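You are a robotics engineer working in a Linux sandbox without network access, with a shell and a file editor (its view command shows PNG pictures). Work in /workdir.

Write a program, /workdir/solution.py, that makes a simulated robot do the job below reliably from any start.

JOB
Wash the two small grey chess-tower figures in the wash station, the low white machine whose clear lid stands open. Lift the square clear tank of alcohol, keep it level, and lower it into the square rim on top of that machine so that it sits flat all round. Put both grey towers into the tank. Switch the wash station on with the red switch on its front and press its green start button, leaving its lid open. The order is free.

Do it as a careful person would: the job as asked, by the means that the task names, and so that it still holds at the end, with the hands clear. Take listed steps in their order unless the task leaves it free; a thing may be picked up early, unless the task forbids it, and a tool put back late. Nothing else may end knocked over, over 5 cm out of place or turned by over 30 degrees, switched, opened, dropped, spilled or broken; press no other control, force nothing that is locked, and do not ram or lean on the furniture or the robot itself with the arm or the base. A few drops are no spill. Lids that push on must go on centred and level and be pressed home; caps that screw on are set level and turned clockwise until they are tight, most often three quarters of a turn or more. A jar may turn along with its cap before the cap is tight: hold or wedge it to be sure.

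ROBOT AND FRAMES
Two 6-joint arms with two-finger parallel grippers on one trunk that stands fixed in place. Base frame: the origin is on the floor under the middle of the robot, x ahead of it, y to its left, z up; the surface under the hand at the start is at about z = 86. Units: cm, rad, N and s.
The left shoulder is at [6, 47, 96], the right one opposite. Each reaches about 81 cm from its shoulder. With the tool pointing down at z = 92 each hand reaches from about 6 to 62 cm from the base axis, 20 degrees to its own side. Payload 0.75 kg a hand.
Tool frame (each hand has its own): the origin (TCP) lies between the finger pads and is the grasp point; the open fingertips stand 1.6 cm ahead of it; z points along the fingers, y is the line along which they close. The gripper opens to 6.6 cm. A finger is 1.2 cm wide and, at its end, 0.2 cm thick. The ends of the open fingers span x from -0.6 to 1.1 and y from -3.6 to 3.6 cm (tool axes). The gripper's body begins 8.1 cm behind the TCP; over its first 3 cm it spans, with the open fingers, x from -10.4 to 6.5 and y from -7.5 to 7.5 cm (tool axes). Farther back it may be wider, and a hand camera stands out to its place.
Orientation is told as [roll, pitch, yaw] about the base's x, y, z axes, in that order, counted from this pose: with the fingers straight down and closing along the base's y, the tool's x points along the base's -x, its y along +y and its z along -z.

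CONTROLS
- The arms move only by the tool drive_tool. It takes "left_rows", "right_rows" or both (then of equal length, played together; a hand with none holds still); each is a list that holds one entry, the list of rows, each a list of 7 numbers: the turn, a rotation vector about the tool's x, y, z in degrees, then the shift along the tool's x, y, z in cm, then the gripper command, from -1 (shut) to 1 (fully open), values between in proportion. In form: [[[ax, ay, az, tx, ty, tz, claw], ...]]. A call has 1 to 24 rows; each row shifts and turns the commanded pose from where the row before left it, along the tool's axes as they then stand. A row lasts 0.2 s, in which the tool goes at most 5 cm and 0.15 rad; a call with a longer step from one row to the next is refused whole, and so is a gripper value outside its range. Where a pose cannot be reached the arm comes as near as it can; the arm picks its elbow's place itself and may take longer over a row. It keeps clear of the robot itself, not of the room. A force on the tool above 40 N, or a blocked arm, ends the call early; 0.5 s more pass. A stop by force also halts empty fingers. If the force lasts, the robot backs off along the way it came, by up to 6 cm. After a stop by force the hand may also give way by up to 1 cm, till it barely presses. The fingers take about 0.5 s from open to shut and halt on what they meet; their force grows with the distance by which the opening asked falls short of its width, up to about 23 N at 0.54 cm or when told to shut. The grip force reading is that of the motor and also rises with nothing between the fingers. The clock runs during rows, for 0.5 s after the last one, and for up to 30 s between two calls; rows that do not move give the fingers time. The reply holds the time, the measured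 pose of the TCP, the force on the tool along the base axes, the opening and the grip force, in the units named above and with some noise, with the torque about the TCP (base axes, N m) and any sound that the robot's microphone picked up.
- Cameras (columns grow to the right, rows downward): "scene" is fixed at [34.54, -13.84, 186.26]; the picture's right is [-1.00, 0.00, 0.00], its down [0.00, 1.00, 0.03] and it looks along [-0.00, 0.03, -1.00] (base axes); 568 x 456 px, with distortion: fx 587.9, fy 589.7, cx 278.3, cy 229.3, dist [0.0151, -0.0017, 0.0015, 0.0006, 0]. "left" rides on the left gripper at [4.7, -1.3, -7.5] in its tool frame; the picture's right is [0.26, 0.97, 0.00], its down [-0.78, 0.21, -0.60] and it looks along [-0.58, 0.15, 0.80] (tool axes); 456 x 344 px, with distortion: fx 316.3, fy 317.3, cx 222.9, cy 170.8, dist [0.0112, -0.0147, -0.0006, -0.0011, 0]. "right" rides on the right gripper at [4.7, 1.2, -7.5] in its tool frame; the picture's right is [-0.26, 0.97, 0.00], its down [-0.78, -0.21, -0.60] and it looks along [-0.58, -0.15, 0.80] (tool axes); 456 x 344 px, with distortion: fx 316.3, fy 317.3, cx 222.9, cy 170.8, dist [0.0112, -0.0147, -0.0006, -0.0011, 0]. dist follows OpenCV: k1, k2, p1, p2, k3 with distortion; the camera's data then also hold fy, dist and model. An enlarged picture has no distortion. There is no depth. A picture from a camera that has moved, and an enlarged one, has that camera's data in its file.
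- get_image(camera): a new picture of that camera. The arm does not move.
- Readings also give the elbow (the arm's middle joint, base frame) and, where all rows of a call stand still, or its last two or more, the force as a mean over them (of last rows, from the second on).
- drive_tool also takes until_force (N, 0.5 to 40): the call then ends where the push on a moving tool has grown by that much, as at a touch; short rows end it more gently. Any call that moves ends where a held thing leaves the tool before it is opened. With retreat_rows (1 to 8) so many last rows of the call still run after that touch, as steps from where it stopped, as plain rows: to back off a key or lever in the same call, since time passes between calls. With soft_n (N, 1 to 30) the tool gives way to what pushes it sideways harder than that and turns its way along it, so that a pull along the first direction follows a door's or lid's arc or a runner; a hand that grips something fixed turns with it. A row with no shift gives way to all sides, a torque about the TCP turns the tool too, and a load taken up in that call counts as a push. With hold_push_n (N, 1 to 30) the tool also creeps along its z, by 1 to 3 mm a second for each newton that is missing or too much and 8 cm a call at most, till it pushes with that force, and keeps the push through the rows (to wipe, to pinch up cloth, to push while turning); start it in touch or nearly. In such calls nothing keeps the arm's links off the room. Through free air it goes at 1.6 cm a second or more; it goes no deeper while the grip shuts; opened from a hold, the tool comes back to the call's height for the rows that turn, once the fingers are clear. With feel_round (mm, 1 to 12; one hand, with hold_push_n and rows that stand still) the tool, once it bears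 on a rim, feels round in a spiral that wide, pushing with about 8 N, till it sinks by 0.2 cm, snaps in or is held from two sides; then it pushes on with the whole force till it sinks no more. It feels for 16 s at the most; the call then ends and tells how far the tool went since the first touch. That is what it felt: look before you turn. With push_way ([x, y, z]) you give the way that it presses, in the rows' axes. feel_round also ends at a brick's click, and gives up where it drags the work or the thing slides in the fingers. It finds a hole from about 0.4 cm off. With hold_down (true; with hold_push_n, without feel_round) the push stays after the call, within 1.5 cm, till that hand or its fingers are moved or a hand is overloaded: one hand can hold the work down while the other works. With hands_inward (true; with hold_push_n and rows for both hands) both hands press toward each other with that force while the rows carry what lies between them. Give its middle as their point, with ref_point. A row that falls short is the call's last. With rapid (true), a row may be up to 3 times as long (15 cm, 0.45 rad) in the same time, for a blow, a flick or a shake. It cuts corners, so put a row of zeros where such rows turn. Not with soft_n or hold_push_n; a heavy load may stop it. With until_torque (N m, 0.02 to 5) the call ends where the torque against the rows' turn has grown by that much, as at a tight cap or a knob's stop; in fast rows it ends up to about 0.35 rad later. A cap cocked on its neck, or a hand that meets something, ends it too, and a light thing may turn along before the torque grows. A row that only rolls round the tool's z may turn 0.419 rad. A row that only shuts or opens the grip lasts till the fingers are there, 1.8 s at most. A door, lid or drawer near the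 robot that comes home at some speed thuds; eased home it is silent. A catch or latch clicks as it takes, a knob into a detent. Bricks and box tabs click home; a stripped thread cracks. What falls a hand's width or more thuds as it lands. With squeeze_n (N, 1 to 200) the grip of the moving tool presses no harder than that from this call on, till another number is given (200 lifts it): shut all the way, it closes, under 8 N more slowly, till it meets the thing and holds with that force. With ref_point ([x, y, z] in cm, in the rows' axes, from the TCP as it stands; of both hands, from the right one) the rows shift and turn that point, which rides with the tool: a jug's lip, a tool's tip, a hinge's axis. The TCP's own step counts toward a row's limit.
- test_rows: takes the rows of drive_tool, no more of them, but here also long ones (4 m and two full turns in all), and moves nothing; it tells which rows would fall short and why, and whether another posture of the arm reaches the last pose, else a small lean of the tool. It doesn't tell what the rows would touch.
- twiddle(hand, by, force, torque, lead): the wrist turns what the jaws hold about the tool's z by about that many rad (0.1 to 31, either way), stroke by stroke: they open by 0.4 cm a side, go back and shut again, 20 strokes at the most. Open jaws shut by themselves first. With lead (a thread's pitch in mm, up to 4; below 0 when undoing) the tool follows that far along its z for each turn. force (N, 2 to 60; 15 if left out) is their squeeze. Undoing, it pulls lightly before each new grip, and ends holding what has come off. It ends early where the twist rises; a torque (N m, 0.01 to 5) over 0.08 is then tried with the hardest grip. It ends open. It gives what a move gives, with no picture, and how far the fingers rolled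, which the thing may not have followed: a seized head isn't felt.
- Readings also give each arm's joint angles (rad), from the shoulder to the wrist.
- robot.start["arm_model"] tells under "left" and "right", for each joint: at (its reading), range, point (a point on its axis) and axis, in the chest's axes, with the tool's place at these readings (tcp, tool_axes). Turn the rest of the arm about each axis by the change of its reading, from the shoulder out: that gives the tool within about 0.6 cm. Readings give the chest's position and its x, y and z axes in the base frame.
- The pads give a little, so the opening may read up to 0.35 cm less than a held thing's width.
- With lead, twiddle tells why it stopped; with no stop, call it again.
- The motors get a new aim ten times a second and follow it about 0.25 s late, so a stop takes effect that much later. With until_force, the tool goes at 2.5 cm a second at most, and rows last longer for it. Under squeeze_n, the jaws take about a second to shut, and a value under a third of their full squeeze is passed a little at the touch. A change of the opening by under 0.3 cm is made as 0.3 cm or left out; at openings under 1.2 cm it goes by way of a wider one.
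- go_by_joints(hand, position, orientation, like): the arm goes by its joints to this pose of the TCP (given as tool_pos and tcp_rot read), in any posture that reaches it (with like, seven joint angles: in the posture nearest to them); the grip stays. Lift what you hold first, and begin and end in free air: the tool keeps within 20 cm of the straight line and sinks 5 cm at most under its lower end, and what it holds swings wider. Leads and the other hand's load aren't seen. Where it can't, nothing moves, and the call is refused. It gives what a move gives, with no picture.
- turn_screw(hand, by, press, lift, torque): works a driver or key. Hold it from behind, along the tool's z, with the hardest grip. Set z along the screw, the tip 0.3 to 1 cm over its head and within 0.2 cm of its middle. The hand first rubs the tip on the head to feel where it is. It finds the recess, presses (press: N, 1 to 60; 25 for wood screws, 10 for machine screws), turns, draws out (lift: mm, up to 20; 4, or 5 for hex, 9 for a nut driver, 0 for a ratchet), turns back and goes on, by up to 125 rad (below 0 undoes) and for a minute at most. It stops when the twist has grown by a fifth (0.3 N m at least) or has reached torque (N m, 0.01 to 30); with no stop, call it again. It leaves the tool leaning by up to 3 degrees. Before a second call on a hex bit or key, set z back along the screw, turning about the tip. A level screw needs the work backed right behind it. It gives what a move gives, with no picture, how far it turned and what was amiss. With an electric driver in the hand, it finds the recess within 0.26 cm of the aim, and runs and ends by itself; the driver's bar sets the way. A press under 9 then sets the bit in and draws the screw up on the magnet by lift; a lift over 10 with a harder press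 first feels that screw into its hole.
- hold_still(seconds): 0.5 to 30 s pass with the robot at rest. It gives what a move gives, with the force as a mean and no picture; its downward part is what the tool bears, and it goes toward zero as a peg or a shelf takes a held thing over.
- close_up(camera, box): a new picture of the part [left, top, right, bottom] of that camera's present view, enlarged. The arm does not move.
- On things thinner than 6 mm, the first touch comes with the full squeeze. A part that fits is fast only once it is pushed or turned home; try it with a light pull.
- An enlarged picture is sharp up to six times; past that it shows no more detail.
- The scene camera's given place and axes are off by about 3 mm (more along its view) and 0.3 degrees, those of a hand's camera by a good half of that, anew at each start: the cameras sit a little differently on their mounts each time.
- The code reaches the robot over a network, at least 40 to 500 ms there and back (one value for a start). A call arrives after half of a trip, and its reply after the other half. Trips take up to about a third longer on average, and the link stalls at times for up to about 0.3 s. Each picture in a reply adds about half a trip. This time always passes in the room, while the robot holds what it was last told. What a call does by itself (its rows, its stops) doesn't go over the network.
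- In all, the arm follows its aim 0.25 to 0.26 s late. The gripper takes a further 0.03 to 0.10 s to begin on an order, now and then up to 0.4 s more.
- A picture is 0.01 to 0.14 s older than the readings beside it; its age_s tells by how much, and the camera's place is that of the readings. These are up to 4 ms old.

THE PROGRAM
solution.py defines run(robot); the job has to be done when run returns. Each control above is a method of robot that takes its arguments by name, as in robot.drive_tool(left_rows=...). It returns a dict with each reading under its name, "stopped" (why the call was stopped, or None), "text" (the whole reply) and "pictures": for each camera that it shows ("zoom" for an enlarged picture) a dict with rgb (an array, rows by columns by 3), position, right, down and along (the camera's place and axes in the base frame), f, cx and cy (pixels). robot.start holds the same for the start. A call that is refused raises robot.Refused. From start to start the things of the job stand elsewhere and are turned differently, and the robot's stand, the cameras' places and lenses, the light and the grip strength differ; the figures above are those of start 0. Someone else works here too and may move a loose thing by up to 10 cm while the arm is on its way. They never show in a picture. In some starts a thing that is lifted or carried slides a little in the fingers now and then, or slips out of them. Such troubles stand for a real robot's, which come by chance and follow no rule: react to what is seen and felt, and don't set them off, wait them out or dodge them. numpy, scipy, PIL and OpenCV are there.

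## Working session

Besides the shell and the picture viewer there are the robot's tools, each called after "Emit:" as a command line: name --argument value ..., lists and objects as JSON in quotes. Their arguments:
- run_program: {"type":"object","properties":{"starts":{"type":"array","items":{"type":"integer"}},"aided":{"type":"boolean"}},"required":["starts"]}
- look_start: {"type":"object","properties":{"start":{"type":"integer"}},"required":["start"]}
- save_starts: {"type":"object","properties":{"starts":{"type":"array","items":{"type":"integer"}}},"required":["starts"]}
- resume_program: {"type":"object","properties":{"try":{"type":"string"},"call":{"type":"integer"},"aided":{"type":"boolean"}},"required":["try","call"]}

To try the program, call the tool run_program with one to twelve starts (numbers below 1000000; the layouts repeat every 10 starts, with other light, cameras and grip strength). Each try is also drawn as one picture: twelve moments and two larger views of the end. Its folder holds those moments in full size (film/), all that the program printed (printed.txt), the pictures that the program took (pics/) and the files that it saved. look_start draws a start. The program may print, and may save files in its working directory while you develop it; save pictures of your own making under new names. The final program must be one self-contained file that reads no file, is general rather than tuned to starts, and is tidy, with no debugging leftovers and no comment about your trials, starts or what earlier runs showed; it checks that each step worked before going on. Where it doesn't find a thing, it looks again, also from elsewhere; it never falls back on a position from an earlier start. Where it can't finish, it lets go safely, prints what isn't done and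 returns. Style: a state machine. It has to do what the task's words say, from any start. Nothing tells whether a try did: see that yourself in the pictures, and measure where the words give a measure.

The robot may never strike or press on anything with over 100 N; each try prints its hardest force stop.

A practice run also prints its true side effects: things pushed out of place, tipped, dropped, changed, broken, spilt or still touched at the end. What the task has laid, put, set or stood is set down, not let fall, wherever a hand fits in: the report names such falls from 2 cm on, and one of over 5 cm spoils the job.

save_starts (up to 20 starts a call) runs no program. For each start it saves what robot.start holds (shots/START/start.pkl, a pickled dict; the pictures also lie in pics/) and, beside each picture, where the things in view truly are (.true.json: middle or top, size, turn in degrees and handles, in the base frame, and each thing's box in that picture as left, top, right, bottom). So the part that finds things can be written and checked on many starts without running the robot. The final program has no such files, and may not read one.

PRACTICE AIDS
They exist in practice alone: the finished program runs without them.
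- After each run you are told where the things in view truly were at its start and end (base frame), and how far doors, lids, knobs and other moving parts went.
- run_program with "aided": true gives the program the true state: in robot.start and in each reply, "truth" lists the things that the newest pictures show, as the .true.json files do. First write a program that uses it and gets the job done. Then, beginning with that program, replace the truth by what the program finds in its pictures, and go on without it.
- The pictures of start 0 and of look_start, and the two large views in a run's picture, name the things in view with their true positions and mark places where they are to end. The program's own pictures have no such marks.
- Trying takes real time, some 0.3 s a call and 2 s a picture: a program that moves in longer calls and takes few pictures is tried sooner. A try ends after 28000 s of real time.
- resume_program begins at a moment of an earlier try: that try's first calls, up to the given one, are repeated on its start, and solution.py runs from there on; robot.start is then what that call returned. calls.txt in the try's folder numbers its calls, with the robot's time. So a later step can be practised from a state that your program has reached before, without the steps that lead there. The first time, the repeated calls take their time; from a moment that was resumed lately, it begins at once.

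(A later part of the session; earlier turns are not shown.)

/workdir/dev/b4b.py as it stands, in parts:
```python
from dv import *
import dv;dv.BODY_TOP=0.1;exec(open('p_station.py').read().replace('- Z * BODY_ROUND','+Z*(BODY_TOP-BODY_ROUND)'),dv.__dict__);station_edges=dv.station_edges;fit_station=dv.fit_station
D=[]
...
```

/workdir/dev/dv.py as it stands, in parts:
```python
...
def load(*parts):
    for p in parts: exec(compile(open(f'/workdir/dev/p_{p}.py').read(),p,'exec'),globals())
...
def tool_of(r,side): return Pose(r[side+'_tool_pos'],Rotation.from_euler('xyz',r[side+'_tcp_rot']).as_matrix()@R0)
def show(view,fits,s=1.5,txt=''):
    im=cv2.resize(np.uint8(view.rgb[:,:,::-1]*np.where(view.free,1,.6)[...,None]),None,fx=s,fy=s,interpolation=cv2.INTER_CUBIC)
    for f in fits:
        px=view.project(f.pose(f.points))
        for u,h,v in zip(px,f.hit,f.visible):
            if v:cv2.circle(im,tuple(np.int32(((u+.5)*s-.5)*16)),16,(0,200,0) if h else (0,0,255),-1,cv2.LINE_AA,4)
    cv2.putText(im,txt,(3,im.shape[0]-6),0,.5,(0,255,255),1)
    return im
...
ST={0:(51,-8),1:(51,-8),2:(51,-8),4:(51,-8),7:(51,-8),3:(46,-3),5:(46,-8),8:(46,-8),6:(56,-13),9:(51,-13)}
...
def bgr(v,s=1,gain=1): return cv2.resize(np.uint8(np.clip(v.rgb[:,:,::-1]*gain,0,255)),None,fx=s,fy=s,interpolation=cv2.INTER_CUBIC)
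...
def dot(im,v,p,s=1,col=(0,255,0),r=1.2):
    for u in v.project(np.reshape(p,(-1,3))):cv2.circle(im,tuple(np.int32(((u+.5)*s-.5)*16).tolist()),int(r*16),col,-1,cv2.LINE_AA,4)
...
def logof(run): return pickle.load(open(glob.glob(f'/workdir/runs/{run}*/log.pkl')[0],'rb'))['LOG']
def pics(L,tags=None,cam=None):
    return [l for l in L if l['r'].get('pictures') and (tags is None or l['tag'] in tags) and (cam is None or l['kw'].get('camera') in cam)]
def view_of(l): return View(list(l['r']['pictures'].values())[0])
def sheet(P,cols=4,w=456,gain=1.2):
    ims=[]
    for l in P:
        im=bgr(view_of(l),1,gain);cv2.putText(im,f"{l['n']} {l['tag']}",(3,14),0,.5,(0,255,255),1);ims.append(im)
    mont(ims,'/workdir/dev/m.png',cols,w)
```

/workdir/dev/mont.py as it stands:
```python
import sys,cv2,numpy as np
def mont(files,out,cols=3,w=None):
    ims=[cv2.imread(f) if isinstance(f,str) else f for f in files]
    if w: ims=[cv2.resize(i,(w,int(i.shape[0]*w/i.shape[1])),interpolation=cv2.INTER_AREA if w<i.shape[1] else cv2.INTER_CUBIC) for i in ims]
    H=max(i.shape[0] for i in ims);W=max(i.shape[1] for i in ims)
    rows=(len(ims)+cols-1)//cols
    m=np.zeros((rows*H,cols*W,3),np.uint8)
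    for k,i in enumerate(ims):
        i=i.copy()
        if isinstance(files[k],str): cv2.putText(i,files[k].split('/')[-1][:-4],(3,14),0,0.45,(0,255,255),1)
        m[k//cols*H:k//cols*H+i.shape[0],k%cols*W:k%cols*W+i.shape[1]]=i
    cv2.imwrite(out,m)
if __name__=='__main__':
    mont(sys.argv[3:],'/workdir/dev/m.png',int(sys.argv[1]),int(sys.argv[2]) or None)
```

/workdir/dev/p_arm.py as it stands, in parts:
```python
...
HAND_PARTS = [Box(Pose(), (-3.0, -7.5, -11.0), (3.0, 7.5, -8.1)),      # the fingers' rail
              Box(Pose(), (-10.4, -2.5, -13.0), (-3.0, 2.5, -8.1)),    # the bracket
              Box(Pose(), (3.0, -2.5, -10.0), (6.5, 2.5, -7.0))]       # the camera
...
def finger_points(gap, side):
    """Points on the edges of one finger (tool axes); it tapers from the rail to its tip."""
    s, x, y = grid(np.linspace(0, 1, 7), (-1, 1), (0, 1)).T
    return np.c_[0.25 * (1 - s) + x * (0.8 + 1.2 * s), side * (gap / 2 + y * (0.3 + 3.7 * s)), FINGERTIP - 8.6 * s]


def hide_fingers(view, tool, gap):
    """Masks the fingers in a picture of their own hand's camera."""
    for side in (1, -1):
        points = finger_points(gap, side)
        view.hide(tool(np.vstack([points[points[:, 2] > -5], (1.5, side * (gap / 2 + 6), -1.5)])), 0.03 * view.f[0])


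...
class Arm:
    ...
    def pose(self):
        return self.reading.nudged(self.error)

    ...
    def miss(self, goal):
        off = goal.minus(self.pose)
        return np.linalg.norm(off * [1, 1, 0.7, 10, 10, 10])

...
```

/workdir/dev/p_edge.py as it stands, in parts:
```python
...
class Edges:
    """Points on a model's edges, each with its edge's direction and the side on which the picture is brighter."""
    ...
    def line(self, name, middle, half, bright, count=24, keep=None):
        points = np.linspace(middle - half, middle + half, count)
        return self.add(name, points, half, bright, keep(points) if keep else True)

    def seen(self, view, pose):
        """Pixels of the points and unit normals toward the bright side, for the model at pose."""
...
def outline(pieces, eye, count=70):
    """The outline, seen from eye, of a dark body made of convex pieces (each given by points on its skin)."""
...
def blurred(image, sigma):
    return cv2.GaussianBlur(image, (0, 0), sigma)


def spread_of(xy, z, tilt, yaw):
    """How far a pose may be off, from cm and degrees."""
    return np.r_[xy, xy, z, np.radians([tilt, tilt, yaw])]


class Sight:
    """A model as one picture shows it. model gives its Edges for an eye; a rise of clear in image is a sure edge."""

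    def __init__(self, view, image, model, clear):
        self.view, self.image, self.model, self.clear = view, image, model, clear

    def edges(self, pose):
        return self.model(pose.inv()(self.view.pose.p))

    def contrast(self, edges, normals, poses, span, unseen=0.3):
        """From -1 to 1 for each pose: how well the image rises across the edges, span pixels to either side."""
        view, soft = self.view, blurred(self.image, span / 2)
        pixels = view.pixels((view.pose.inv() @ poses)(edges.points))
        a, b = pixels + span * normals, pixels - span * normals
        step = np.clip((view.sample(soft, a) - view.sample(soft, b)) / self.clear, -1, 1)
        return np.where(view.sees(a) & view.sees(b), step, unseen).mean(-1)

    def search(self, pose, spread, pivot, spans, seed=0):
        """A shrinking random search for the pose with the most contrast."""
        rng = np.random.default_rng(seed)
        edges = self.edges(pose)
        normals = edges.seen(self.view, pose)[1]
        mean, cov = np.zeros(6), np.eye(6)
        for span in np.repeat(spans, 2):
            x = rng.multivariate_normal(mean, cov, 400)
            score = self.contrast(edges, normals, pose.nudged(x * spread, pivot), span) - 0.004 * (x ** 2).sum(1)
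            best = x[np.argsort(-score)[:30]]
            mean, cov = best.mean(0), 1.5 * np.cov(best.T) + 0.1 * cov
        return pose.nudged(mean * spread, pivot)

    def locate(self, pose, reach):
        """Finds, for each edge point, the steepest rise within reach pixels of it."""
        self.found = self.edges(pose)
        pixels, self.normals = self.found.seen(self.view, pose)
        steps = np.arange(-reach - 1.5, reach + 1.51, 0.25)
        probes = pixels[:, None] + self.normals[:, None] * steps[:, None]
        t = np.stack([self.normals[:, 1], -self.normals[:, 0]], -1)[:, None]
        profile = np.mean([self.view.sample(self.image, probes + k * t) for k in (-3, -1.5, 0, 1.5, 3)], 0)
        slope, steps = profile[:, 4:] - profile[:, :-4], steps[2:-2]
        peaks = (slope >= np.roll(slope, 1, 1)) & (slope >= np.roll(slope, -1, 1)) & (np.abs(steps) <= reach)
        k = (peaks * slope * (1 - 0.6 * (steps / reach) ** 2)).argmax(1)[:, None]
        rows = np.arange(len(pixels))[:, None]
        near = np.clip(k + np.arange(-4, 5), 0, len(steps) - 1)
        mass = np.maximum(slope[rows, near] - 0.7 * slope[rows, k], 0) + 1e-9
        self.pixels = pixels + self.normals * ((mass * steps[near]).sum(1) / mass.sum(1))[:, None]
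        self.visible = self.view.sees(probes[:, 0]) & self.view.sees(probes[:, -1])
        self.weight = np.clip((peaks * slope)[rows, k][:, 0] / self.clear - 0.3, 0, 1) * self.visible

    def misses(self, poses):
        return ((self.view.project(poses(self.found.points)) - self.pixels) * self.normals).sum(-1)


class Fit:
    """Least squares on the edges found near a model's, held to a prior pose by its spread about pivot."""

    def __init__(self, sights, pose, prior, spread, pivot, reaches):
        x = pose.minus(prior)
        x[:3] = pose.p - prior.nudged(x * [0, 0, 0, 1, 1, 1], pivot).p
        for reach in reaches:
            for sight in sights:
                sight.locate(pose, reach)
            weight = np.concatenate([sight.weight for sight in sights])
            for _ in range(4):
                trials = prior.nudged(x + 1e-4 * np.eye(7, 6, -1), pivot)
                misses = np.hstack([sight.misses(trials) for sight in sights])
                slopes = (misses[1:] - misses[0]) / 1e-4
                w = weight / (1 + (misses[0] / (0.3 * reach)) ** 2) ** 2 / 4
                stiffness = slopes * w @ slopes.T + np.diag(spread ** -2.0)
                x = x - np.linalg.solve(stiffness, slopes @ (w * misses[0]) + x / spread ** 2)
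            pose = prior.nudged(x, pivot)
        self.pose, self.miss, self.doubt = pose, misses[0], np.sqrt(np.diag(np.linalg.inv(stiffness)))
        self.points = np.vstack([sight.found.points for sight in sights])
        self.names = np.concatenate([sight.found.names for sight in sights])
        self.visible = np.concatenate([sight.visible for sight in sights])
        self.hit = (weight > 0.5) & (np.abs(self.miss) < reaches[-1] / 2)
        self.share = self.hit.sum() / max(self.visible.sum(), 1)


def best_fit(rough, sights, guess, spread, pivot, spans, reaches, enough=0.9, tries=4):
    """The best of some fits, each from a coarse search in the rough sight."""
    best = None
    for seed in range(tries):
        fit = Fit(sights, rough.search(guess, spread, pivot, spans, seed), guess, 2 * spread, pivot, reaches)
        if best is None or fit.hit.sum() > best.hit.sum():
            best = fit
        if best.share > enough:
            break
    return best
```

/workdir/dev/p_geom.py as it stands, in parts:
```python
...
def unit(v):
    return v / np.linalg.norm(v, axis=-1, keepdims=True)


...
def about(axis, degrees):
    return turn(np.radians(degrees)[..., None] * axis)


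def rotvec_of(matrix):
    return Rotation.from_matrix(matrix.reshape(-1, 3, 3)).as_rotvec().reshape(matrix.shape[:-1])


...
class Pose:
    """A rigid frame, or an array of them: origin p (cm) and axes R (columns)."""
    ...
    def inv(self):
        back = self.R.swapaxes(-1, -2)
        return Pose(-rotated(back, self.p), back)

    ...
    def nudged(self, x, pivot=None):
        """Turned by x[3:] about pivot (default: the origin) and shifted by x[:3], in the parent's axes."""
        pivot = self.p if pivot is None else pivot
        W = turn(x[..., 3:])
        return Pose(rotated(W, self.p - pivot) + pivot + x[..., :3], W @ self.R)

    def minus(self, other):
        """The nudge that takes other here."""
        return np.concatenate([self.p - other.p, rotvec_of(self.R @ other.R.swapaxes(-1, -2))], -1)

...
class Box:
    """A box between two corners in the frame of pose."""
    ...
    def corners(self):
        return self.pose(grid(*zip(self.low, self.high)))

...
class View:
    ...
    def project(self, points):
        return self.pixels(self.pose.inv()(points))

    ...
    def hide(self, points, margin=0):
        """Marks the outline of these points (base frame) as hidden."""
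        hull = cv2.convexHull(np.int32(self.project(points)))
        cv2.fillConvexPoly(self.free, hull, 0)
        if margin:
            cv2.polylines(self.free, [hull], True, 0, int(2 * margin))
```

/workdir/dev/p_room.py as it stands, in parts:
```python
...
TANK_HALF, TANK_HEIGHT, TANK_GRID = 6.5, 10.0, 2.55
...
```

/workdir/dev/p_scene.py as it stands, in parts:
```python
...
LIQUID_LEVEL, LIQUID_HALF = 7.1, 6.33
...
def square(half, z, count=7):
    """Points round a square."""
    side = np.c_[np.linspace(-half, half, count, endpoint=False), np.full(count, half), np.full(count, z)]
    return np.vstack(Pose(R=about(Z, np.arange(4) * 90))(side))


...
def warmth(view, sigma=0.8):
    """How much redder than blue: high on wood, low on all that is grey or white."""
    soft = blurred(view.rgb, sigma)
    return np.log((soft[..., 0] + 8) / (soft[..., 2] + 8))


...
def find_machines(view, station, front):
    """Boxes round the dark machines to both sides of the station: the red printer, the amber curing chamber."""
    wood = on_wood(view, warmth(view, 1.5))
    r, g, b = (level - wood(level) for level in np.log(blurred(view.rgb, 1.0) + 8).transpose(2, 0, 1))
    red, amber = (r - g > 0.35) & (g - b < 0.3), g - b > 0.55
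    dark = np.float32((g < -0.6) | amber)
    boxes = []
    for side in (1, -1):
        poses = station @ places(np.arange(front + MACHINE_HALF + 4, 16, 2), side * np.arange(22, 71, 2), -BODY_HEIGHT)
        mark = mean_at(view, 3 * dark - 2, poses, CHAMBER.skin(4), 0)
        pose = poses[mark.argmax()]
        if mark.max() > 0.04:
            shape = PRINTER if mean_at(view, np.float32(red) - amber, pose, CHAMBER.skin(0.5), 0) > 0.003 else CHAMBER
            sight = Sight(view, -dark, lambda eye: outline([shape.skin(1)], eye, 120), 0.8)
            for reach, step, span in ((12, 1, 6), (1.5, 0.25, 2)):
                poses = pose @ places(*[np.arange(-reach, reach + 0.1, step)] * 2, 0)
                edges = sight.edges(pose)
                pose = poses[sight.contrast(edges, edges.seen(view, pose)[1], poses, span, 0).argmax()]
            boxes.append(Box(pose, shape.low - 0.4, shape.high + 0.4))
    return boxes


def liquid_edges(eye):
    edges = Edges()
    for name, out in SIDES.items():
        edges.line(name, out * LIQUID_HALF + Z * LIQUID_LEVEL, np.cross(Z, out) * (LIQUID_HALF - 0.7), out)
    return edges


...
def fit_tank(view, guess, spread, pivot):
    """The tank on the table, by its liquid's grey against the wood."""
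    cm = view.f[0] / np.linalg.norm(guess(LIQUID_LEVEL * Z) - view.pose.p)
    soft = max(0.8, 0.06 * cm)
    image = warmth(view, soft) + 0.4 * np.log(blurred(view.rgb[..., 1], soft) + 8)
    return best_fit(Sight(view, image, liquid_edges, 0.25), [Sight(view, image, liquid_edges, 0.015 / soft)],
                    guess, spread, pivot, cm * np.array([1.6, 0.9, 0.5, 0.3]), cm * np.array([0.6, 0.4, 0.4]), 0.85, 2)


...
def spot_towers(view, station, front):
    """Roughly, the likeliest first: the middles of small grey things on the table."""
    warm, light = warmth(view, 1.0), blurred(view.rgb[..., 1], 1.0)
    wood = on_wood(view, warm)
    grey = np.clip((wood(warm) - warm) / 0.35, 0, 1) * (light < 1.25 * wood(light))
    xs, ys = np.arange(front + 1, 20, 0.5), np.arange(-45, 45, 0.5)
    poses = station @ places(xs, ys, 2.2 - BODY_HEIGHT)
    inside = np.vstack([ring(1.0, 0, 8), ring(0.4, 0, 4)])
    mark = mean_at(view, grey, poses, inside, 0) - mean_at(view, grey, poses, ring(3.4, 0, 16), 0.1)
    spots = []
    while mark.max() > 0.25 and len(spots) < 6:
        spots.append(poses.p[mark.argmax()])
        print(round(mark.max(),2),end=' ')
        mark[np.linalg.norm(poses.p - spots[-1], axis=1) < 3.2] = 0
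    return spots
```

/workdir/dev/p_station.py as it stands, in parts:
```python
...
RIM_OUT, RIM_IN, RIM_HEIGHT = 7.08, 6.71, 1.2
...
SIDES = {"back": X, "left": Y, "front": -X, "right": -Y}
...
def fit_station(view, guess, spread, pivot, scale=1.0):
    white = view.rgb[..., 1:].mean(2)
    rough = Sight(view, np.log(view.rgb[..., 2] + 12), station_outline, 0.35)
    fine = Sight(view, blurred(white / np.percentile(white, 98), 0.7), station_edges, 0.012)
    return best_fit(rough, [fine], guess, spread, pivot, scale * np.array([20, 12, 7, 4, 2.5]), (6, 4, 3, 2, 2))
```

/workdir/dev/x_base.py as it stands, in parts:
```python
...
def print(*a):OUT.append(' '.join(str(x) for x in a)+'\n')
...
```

```bash
cd /workdir/dev; ls ../runs; cat > c13.py <<'E'
from dv import *
P=[]
for run in sorted(glob.glob('/workdir/runs/0[01][891]*')):
    if not os.path.exists(run+'/log.pkl'):continue
    L=pickle.load(open(run+'/log.pkl','rb'))['LOG'];Z_=[l for l in pics(L,None,['scene']) if l['call']=='close_up'];print(run,[(l['n'],l['tag']) for l in Z_][:8]);P+=Z_[1:4]
sheet(P[:18],6,300)
E
python c13.py
```

```text
002_start0
003_start0
004_start0
004_start4
004_start7
005_start4
006_start4
007_start4
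007_start6
008_start4
009_start0
009_start4
009_start6
010_start4
011_start9
/workdir/runs/008_start4 [(4, 'park'), (5, 'park'), (95, 'tank'), (123, 'tankcarry'), (129, 'level'), (135, 'ready'), (139, 'dip'), (143, 'dip')]
/workdir/runs/009_start0 []
/workdir/runs/009_start4 []
/workdir/runs/009_start6 []
/workdir/runs/011_start9 [(4, 'park'), (5, 'park'), (6, 'park'), (7, 'park'), (53, 'dunk'), (67, 'dunked'), (109, 'dunk'), (123, 'dunked')]
```

```bash
cd /workdir/dev; cat > c13.py <<'E'
from dv import *
L=logof('011');P=[l for l in pics(L) if 124<=l['n']<=176];print([(l['n'],l['tag'],l['kw'].get('camera'),l['call'][0]) for l in P])
print([k for k in P[0]['r'].keys()]);print(P[3]['r'].keys())
Q=[l for l in P if l['kw']['camera']=='left'];sheet([Q[i] for i in (0,2,3,4,5,6,8,9,10)],3,600,1.1)
E
python c13.py
```

```text
[(125, 'empty', 'left', 'g'), (126, 'empty', 'left', 'c'), (127, 'empty', 'scene', 'g'), (129, 'tanklook', 'right', 'g'), (130, 'tanklook', 'scene', 'g'), (133, 'tankhover', 'right', 'g'), (134, 'tankhover', 'scene', 'g'), (139, 'tankshut', 'right', 'g'), (141, 'tanklift', 'right', 'g'), (144, 'tanklift', 'right', 'g'), (145, 'tanklift', 'left', 'g'), (148, 'tankcarry', 'left', 'c'), (149, 'tankcarry', 'scene', 'c'), (150, 'tankcarry', 'right', 'g'), (153, 'level', 'left', 'c'), (154, 'level', 'scene', 'c'), (156, 'ready', 'left', 'c'), (157, 'ready', 'scene', 'c'), (159, 'dip', 'left', 'c'), (160, 'dip', 'scene', 'c'), (162, 'dip', 'left', 'c'), (163, 'dip', 'scene', 'c'), (165, 'push', 'left', 'c'), (166, 'push', 'scene', 'c'), (168, 'down', 'left', 'c'), (169, 'down', 'scene', 'c'), (173, 'clear', 'left', 'c'), (174, 'clear', 'scene', 'c')]
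['stopped', 'text', 'taken', 'truth', 'pictures']
dict_keys(['stopped', 'text', 'taken', 'truth', 'pictures'])
```

View /workdir/dev/m.png

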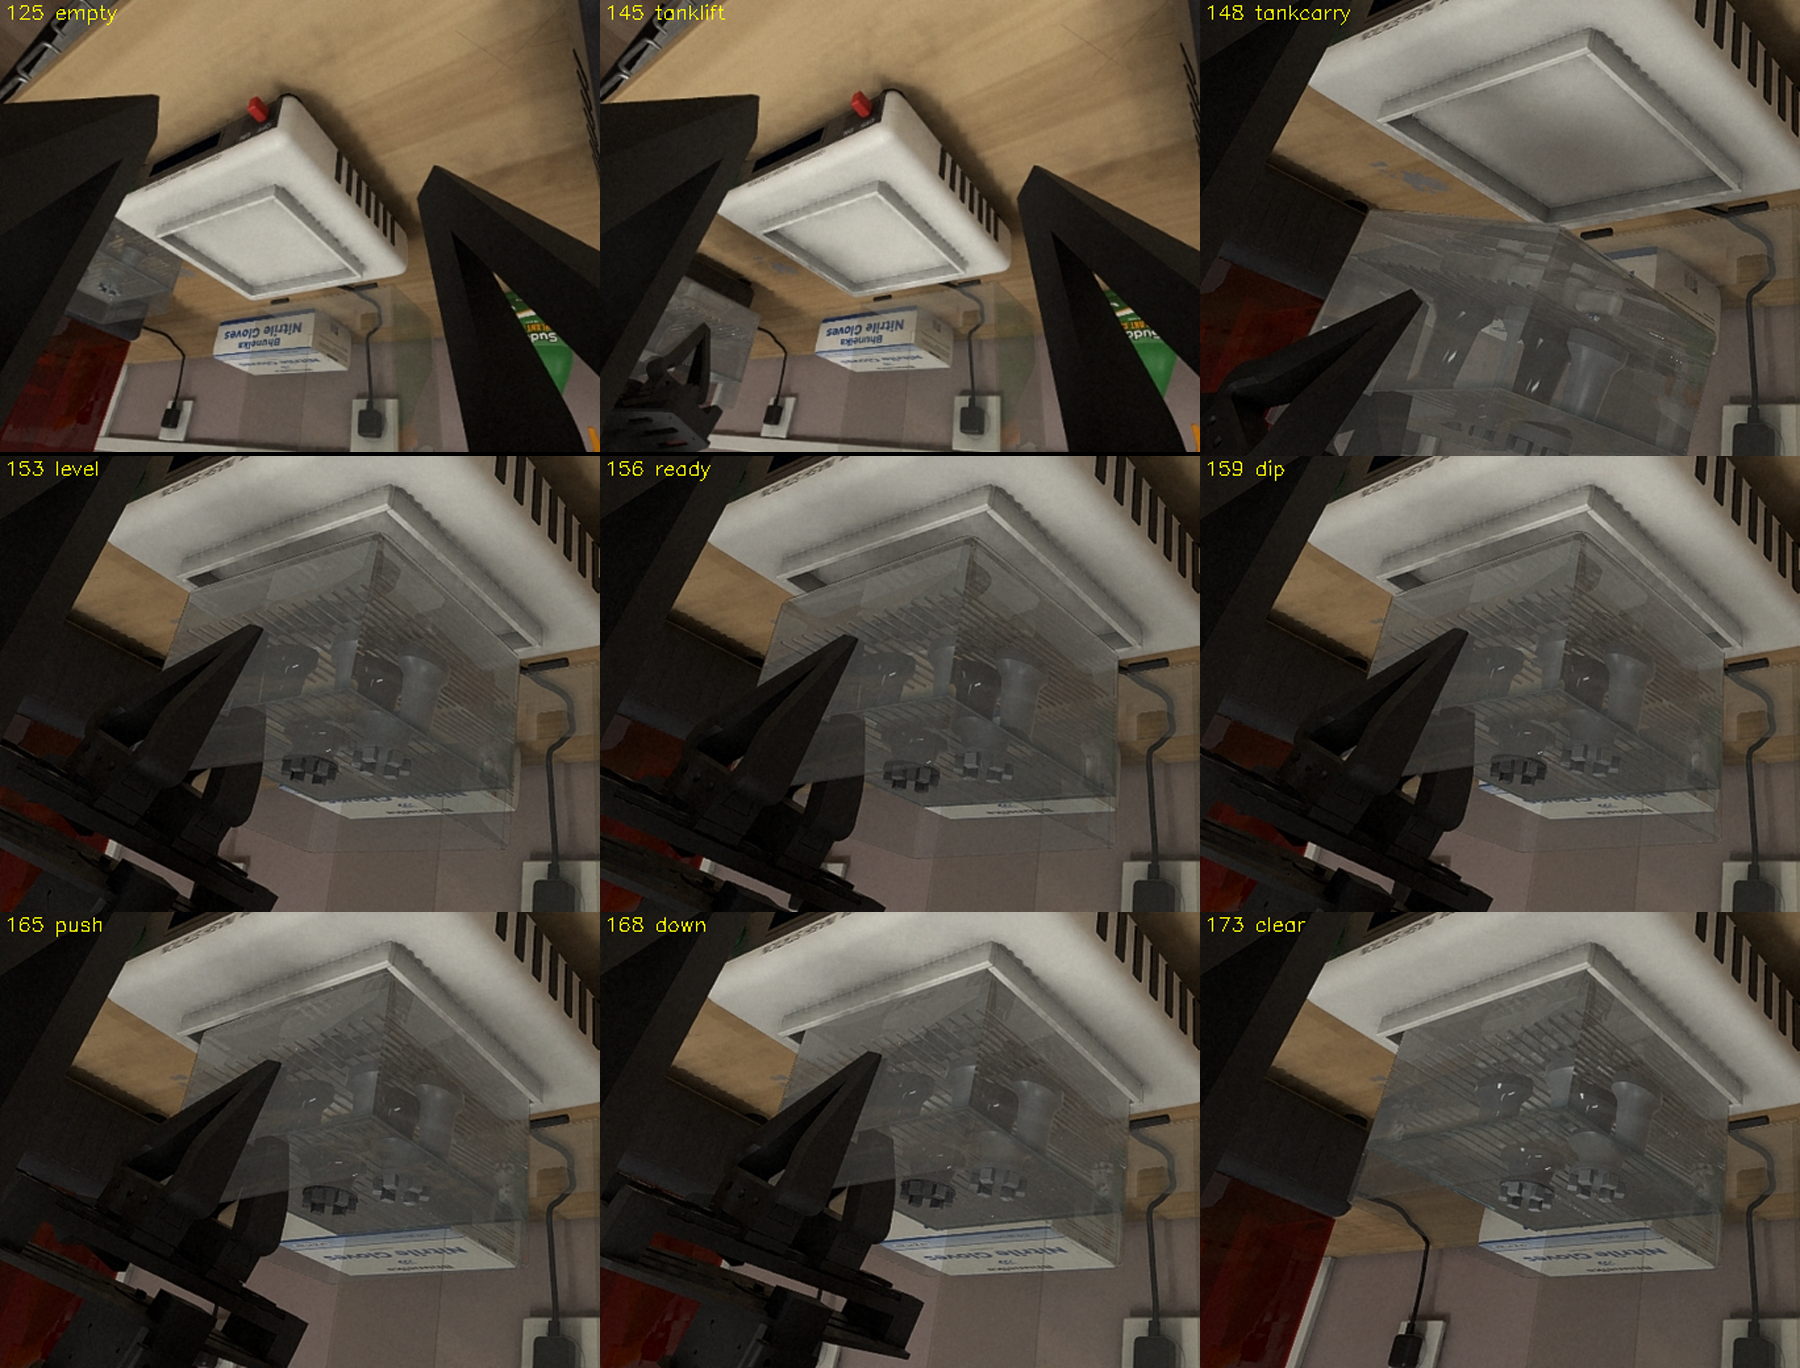

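```bash
cd /workdir/dev; cat > c13.py <<'E'
from dv import *
L=logof('011');P={l['n']:l for l in pics(L)}
ims=[]
for n in(156,173):
    v=view_of(P[n]);ims.append(bgr(v,1,1.6)[::-1,::-1].copy());print(v.size,v.f)
    t=[t for t in P[n]['r']['truth'] if t['name']=='wash tank'];print(t)
for n in(157,174):
    v=view_of(P[n]);ims.append(bgr(v,1,1.2));print(v.size,v.f)
mont(ims,'m.png',2,900)
E
python c13.py
```

```text
[456 347] [553.4 553.4]
[{'name': 'wash tank', 'centre': [50.8, -13.0, 99.1], 'size': [13.0, 13.0, 10.0], 'yaw': -90.0, 'tilt': 2, 'foot_top_z': [93.8, 104.5]}]
[456 347] [553.4 553.4]
[{'name': 'wash tank', 'centre': [51.2, -12.8, 97.0], 'size': [13.0, 13.0, 10.0], 'yaw': -90.0, 'tilt': 0, 'foot_top_z': [92.0, 102.0]}]
[568 453] [1321.8 1321.8]
[568 453] [1321.8 1321.8]
```

View /workdir/dev/m.png

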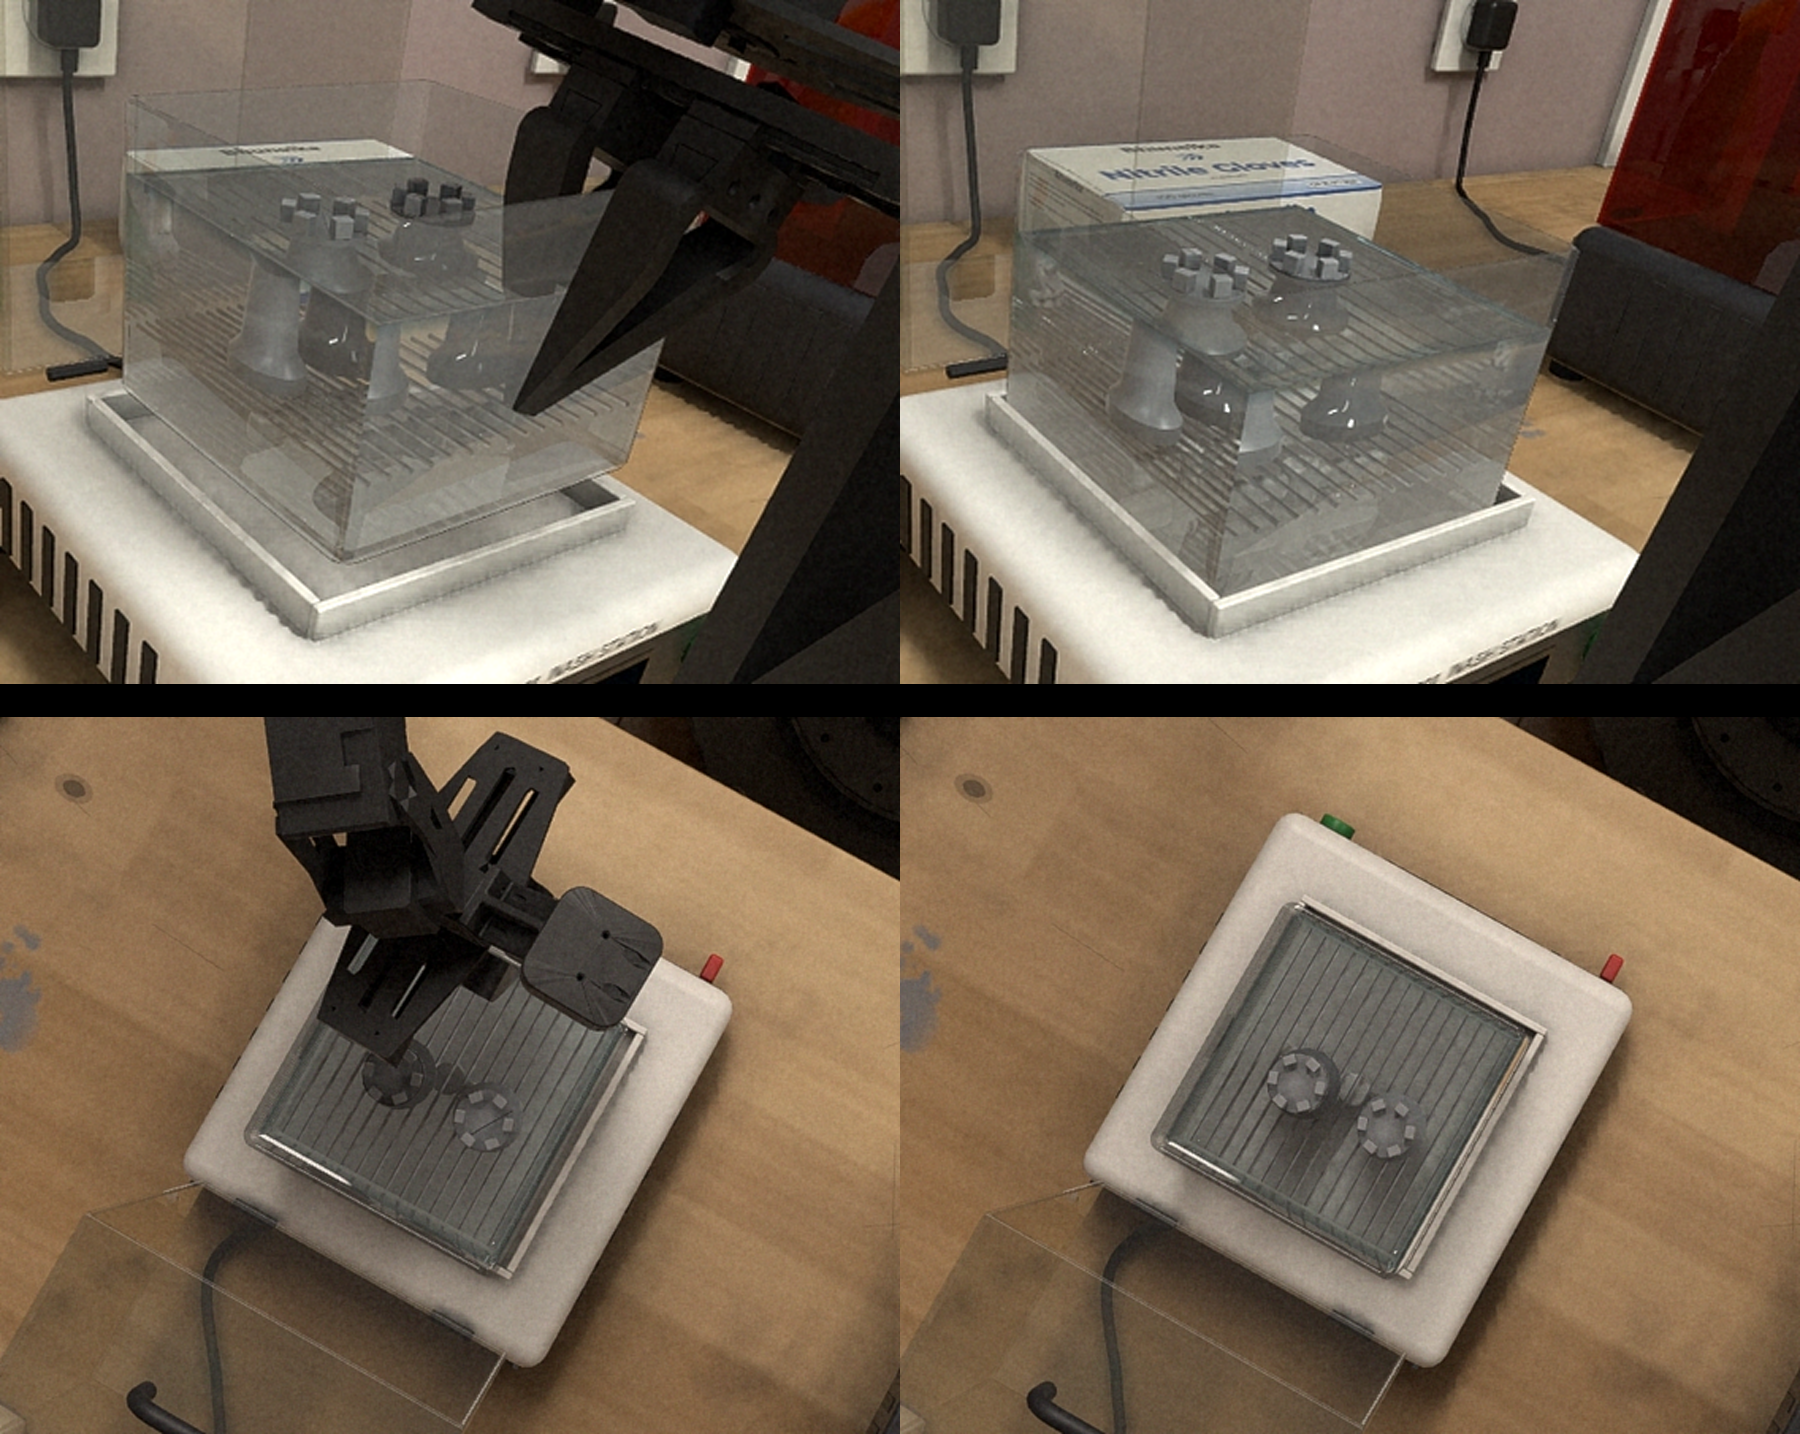

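```bash
cd /workdir/dev; cat > c13.py <<'E'
from dv import *
L=logof('011');P={l['n']:l for l in pics(L)}
S=Pose([*ST[9],92])
l=P[125];v=view_of(l);T=tool_of(l['last'],'left');hide_fingers(v,T,6.6);f=fit_station(v,S,spread_of(.6,.6,3,3),T.p);C=S@f.pose.inv();print(f.share)
ims=[]
for n in(148,153,165,173):
    v=view_of(P[n]);v.pose=C@v.pose;t=[t for t in P[n]['r']['truth'] if t['name']=='wash tank'][0];print(n,t,v.pose.p)
    im=bgr(v,2,1.7)
    if n in(148,173):
        R_=about(Z,t['yaw']+90)
        K=Pose(np.array(t['centre'])-[0,0,5],R_)
        dot(im,v,K(square(6.33,7.1,4)),2,(0,255,255),1.5)
        if n==173:dot(im,v,K(square(6.5,10,4)),2,(0,0,255),1.5);dot(im,v,S(square(RIM_OUT,1.2,4)),2,(255,0,0),1.5)
        ims.append(im[::-1,::-1].copy())
mont(ims,'m.png',2,900)
E
python c13.py
```

```text
0.9938271604938271
148 {'name': 'wash tank', 'centre': [50.8, -13.7, 104.5], 'size': [13.0, 13.0, 10.0], 'yaw': -91.0, 'tilt': 12, 'foot_top_z': [98.1, 110.9]} [ 26.08  11.12 111.6 ]
153 {'name': 'wash tank', 'centre': [50.9, -13.1, 98.8], 'size': [13.0, 13.0, 10.0], 'yaw': -90.0, 'tilt': 1, 'foot_top_z': [93.7, 103.9]} [ 26.09  11.1  111.58]
165 {'name': 'wash tank', 'centre': [51.3, -12.7, 97.3], 'size': [13.0, 13.0, 10.0], 'yaw': -90.0, 'tilt': 2, 'foot_top_z': [92.0, 102.7]} [ 26.1   11.08 111.55]
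173 {'name': 'wash tank', 'centre': [51.2, -12.8, 97.0], 'size': [13.0, 13.0, 10.0], 'yaw': -90.0, 'tilt': 0, 'foot_top_z': [92.0, 102.0]} [ 26.14  11.07 111.5 ]
```

View /workdir/dev/m.png

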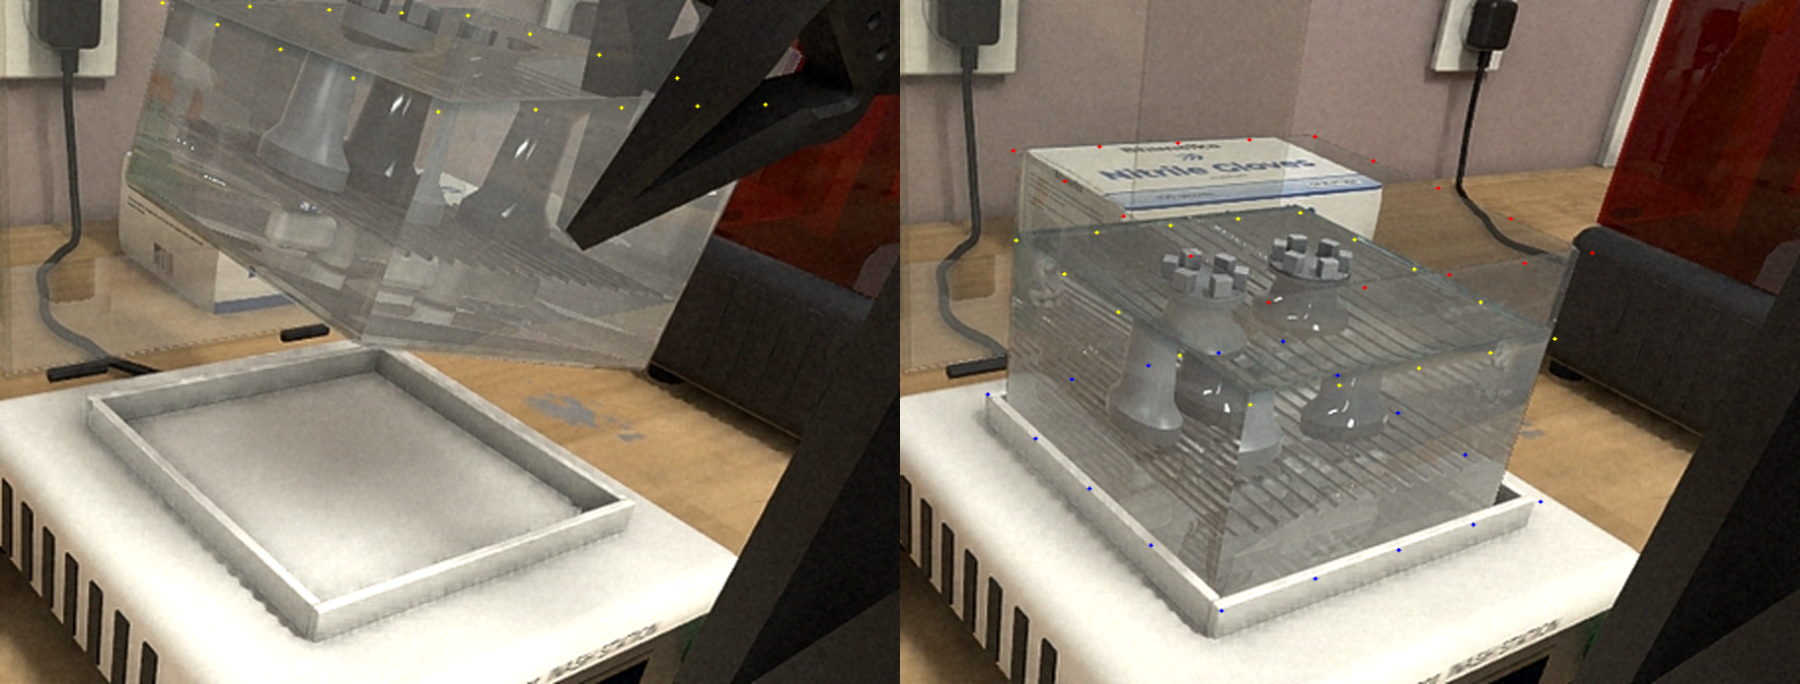

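```bash
cd /workdir/dev; python - <<'E'
s=open('p_edge.py').read()
s=s.replace('''    """A model as one picture shows it. model gives its Edges for an eye; a rise of clear in image is a sure edge."""

    def __init__(self, view, image, model, clear):
        self.view, self.image, self.model, self.clear = view, image, model, clear

    def edges(self, pose):
        return self.model(pose.inv()(self.view.pose.p))
''','''    """A model as one picture shows it. model gives its Edges for an eye; a rise of clear in image is a sure edge.
    frame tells how the model rides on the pose that is sought."""

    def __init__(self, view, image, model, clear, frame=lambda pose: pose):
        self.view, self.image, self.model, self.clear, self.frame = view, image, model, clear, frame

    def edges(self, pose):
        """The edges, their pixels and their normals."""
        edges = self.model(self.frame(pose).inv()(self.view.pose.p))
        return edges, *edges.seen(self.view, self.frame(pose))
''')
s=s.replace('''    def contrast(self, edges, normals, poses, span, unseen=0.3):
        """From -1 to 1 for each pose: how well the image rises across the edges, span pixels to either side."""
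        view, soft = self.view, blurred(self.image, span / 2)
        pixels = view.pixels((view.pose.inv() @ poses)(edges.points))
''','''    def contrast(self, pose, poses, span, unseen=0.3):
        """From -1 to 1 for each of the poses near pose: how the image rises across the edges, span pixels each way."""
        view, soft = self.view, blurred(self.image, span / 2)
        edges, _, normals = self.edges(pose)
        pixels = view.pixels((view.pose.inv() @ self.frame(poses))(edges.points))
''')
a=s.index('    def search(');b=s.index('    def locate(')
s=s[:a]+s[b:]
s=s.replace('''        self.found = self.edges(pose)
        pixels, self.normals = self.found.seen(self.view, pose)
''','''        self.found, pixels, self.normals = self.edges(pose)
''')
s=s.replace("self.view.project(poses(self.found.points))","self.view.project(self.frame(poses)(self.found.points))")
s=s.replace('''class Fit:''','''def search(sights, pose, spread, pivot, spans, seed):
    """A shrinking random search for the pose with the most contrast."""
    rng = np.random.default_rng(seed)
    mean, cov = np.zeros(6), np.eye(6)
    for span in np.repeat(spans, 2):
        x = rng.multivariate_normal(mean, cov, 400)
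        score = np.mean([sight.contrast(pose, pose.nudged(x * spread, pivot), span) for sight in sights], 0)
        best = x[np.argsort(0.004 * (x ** 2).sum(1) - score)[:30]]
        mean, cov = best.mean(0), 1.5 * np.cov(best.T) + 0.1 * cov
    return pose.nudged(mean * spread, pivot)


class Fit:''')
s=s.replace("self.pose, self.miss, self.doubt = pose, misses[0], np.sqrt(np.diag(np.linalg.inv(stiffness)))","self.pose, self.miss, self.doubt = pose, misses[0], np.linalg.inv(stiffness)")
s=s.replace("        self.points = np.vstack([sight.found.points for sight in sights])\n","        self.sights = sights\n")
s=s.replace("rough.search(guess, spread, pivot, spans, seed)","search(rough, guess, spread, pivot, spans, seed)").replace("in the rough sight.","in the rough sights.")
open('p_edge.py','w').write(s)
s=open('p_station.py').read()
s=s.replace("best_fit(rough,","best_fit([rough],");open('p_station.py','w').write(s)
s=open('p_panel.py').read()
s=s.replace("best_fit(rough,","best_fit([rough],");open('p_panel.py','w').write(s)
s=open('p_scene.py').read()
s=s.replace('''                edges = sight.edges(pose)
                pose = poses[sight.contrast(edges, edges.seen(view, pose)[1], poses, span, 0).argmax()]''','''                pose = poses[sight.contrast(pose, poses, span, 0).argmax()]''')
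s=s.replace("best_fit(Sight(view, image, liquid_edges, 0.25), [","best_fit([Sight(view, image, liquid_edges, 0.25)], [")
s=s.replace("        print(round(mark.max(),2),end=' ')\n","")
open('p_scene.py','w').write(s)
s=open('dv.py').read()
s=s.replace('''        px=view.project(f.pose(f.points))
        for u,h,v in zip(px,f.hit,f.visible):
            if v:''','''        px=np.vstack([view.project(g.frame(f.pose)(g.found.points))+(0 if g.view is view else 1e4) for g in f.sights])
        for u,h,v in zip(px,f.hit,f.visible):
            if v:''')
open('dv.py','w').write(s)
E
cat > p_tank.py <<'E'


# ---------------------------------------------------------------- the tank over the rim

TANK_ROUND = 0.45


def on_liquid(pose):
    """The level frame in which the liquid's surface keeps its place."""
    return Pose(pose(LIQUID_LEVEL * Z) - LIQUID_LEVEL * Z, about(Z, pose.yaw))


def far_liquid_edges(eye):
    return liquid_edges(eye, lambda out: eye @ out < 0)


def tank_feet(eye):
    """The lower edges of the walls that face the eye."""
    edges = Edges()
    for name, out in SIDES.items():
        if eye @ out > TANK_HALF + 2:
            edges.line("foot", out * TANK_HALF, np.cross(Z, out) * (TANK_HALF - 0.8), -Z)
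    return edges


def tank_uprights(eye):
    """The rounded upright edges that bound the tank's outline."""
    edges = Edges()
    for side in (1, -1):
        axes = square(TANK_HALF - TANK_ROUND, 3.7, 1)
        outs = side * unit(np.cross(Z, axes - eye))
        k = ((axes * outs).sum(1)).argmax()
        edges.line("upright", axes[k] + TANK_ROUND * outs[k], 3.0 * Z, outs[k])
    return edges


def grey_on_bright(view, soft):
    """An image in which grey things are dark, both against wood and against white."""
    return warmth(view, soft) + 0.4 * np.log(blurred(view.rgb[..., 1], soft) + 8)


def fit_tank_over_rim(side, above, guess, spread):
    """The tank in a side view and a view from above."""
    light = np.log(blurred(side.rgb.mean(2), 0.6) + 8)
    grey = grey_on_bright(side, 1.0)
    top = np.log(blurred(above.rgb[..., 0], 0.8) + 8)
    rough = [Sight(side, light, tank_feet, 0.15), Sight(side, grey, tank_uprights, 0.2),
             Sight(side, grey, far_liquid_edges, 0.2, on_liquid), Sight(above, top, liquid_edges, 0.3, on_liquid)]
    fine = [Sight(s.view, s.image, s.model, s.clear * 0.15, s.frame) for s in rough]
    return best_fit(rough, fine, guess, spread, guess(5 * Z), (12, 7, 4, 2.5), (5, 4, 3, 3), 0.8)
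E
python - <<'E'
s=open('/workdir/dev/p_scene.py').read()
s=s.replace('''def liquid_edges(eye):
    edges = Edges()
    for name, out in SIDES.items():
        edges.line(name, out * LIQUID_HALF + Z * LIQUID_LEVEL, np.cross(Z, out) * (LIQUID_HALF - 0.7), out)
''','''def liquid_edges(eye, wanted=lambda out: True):
    edges = Edges()
    for name, out in SIDES.items():
        if wanted(out):
            edges.line("liquid " + name, out * LIQUID_HALF + Z * LIQUID_LEVEL, np.cross(Z, out) * (LIQUID_HALF - 0.7), out)
''')
open('/workdir/dev/p_scene.py','w').write(s)
E
cat > c14.py <<'E'
from dv import *
import dv,copy
L=logof('011');P={l['n']:l for l in pics(L)}
S=Pose([*ST[9],92])
l=P[125];v=view_of(l);T=tool_of(l['last'],'left');hide_fingers(v,T,6.6);f=fit_station(v,S,spread_of(.6,.6,3,3),T.p);C=S@f.pose.inv()
v=view_of(P[4]);CS=S@fit_station(v,S,spread_of(1,.01,.01,2),S.p).pose.inv()
l=P[129];v=view_of(l);T=tool_of(l['last'],'right');hide_fingers(v,T,6.6);f=fit_station(v,S,spread_of(.6,.6,3,3),T.p);eR=(S@f.pose.inv()@T).minus(T);print(eR,f.share)
ims=[];rng=np.random.default_rng(int(sys.argv[1]) if len(sys.argv)>1 else 0)
for n in(153,156,159,162,165,168,173):
    t=[t for t in P[n]['r']['truth'] if t['name']=='wash tank'][0];st=[t for t in P[n]['r']['truth'] if t['name']=='wash station'][0]
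    K=Pose(np.array(t['centre'])-[0,0,5]);G=K.nudged(rng.normal(size=6)*spread_of(.4,.4,1.5,1.5));vs=[]
    for m,c,sp in((n,C,spread_of(.2,.2,.7,.7)),(n+1,CS,spread_of(.3,.01,.01,.5))):
        v=view_of(P[m]);T=tool_of(P[m]['last'],'left')
        if m==n:hide_fingers(v,T,6.6)
        v.pose=c@v.pose;R=tool_of(P[m]['last'],'right').nudged(eR)
        if n<170:
            for pts in [b.corners() for b in HAND_PARTS]+[finger_points(.4,1),finger_points(.4,-1)]:v.hide(R(pts),10)
        free=v.free.copy();v.hide(Box(G,(-6.5,-6.5,.5),(6.5,6.5,10)).corners(),2)
        f=fit_station(v,S,sp,v.pose.p if m==n else S.p,.4);v.free=free;im=(v.pose,f);v.pose=S@f.pose.inv()@v.pose;vs.append(v);print('  st %.2f %d'%(f.share,f.visible.sum()),end='')
    for k in(1,2):vs[0].hide(Box(S@Pose(R=about(Z,90*k)),(RIM_IN,-RIM_OUT,0),(RIM_OUT,RIM_OUT,RIM_HEIGHT)).corners())
    t0=time.time();f=fit_tank_over_rim(*vs,G,spread_of(.5,.5,2,2))
    print(' |',n,'%.2f'%f.share,f.pose(5*Z)-t['centre'],np.degrees(rotvec_of(f.pose.R)),'tilt',t['tilt'],np.round(np.diff(t['foot_top_z'])-10,1),st['centre'][:2],np.sqrt(np.diag(f.doubt))[:3],{str(k)[-5:]:round(float(np.median(f.miss[(f.names==k)&f.visible])),1) for k in sorted(set(f.names[f.visible]))},round(time.time()-t0,1))
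    if n in(153,165,173):ims+=[cv2.convertScaleAbs(show(v,[f],1.5),alpha=1.3) for v in vs]
mont(ims[::2]+ims[1::2],'m.png',3,620)
E
python c14.py
```

```text
[0. 0. 0. 0. 0. 0.] 0.0
  st 0.94 65  st 1.00 98 | 153 0.75 [-0.21 -0.06  0.42] [ 0.06 -1.35 -0.12] tilt 1 [0.2] [51.0, -13.0] [0.05 0.03 0.03] {'foot': 0.0, ' back': -0.7, ' left': 0.1, 'right': -0.4} 1.3
  st 0.92 64  st 0.97 67 | 156 0.66 [-0.36  0.06  0.43] [-0.43 -0.45 -0.12] tilt 2 [0.7] [51.0, -13.0] [0.05 0.03 0.03] {'foot': 0.6, ' back': 0.1, ' left': 0.2, 'right': 0.2} 1.4
  st 0.95 37  st 0.99 93 | 159 0.66 [-0.32  0.26  0.53] [-1.34  0.98 -2.63] tilt 2 [0.5] [51.0, -13.0] [0.06 0.04 0.04] {'foot': 0.6, ' back': 0.4, ' left': -0.2, 'right': 0.1} 1.3
  st 0.88 41  st 0.97 67 | 162 0.60 [ 0.25 -0.45  0.18] [ 3.02 -1.47 -0.07] tilt 2 [0.5] [51.0, -13.0] [0.04 0.11 0.03] {'foot': 0.1, ' back': -0.0, ' left': 0.1, 'right': 3.8} 1.3
  st 0.89 18  st 1.00 66 | 165 0.71 [0.24 0.21 0.29] [-2.51 -0.17 -0.01] tilt 2 [0.7] [51.0, -13.0] [0.14 0.09 0.04] {' back': -0.0, ' left': -0.1, 'right': 2.4} 1.3
  st 0.95 19  st 0.97 69 | 168 0.76 [-0.57 -0.46  0.43] [ 0.56  0.94 -1.33] tilt 0 [0.] [51.0, -13.0] [0.11 0.08 0.03] {' back': -0.0, ' left': 1.1, 'right': 0.1} 1.2
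  st 0.81 42  st 0.95 110 | 173 0.55 [-0.63 -0.02  0.45] [ 0.92  0.12 -0.1 ] tilt 0 [0.] [51.0, -13.0] [0.08 0.12 0.03] {' back': 0.0, 'front': 4.0, ' left': -0.0, 'right': 0.3} 1.3
```

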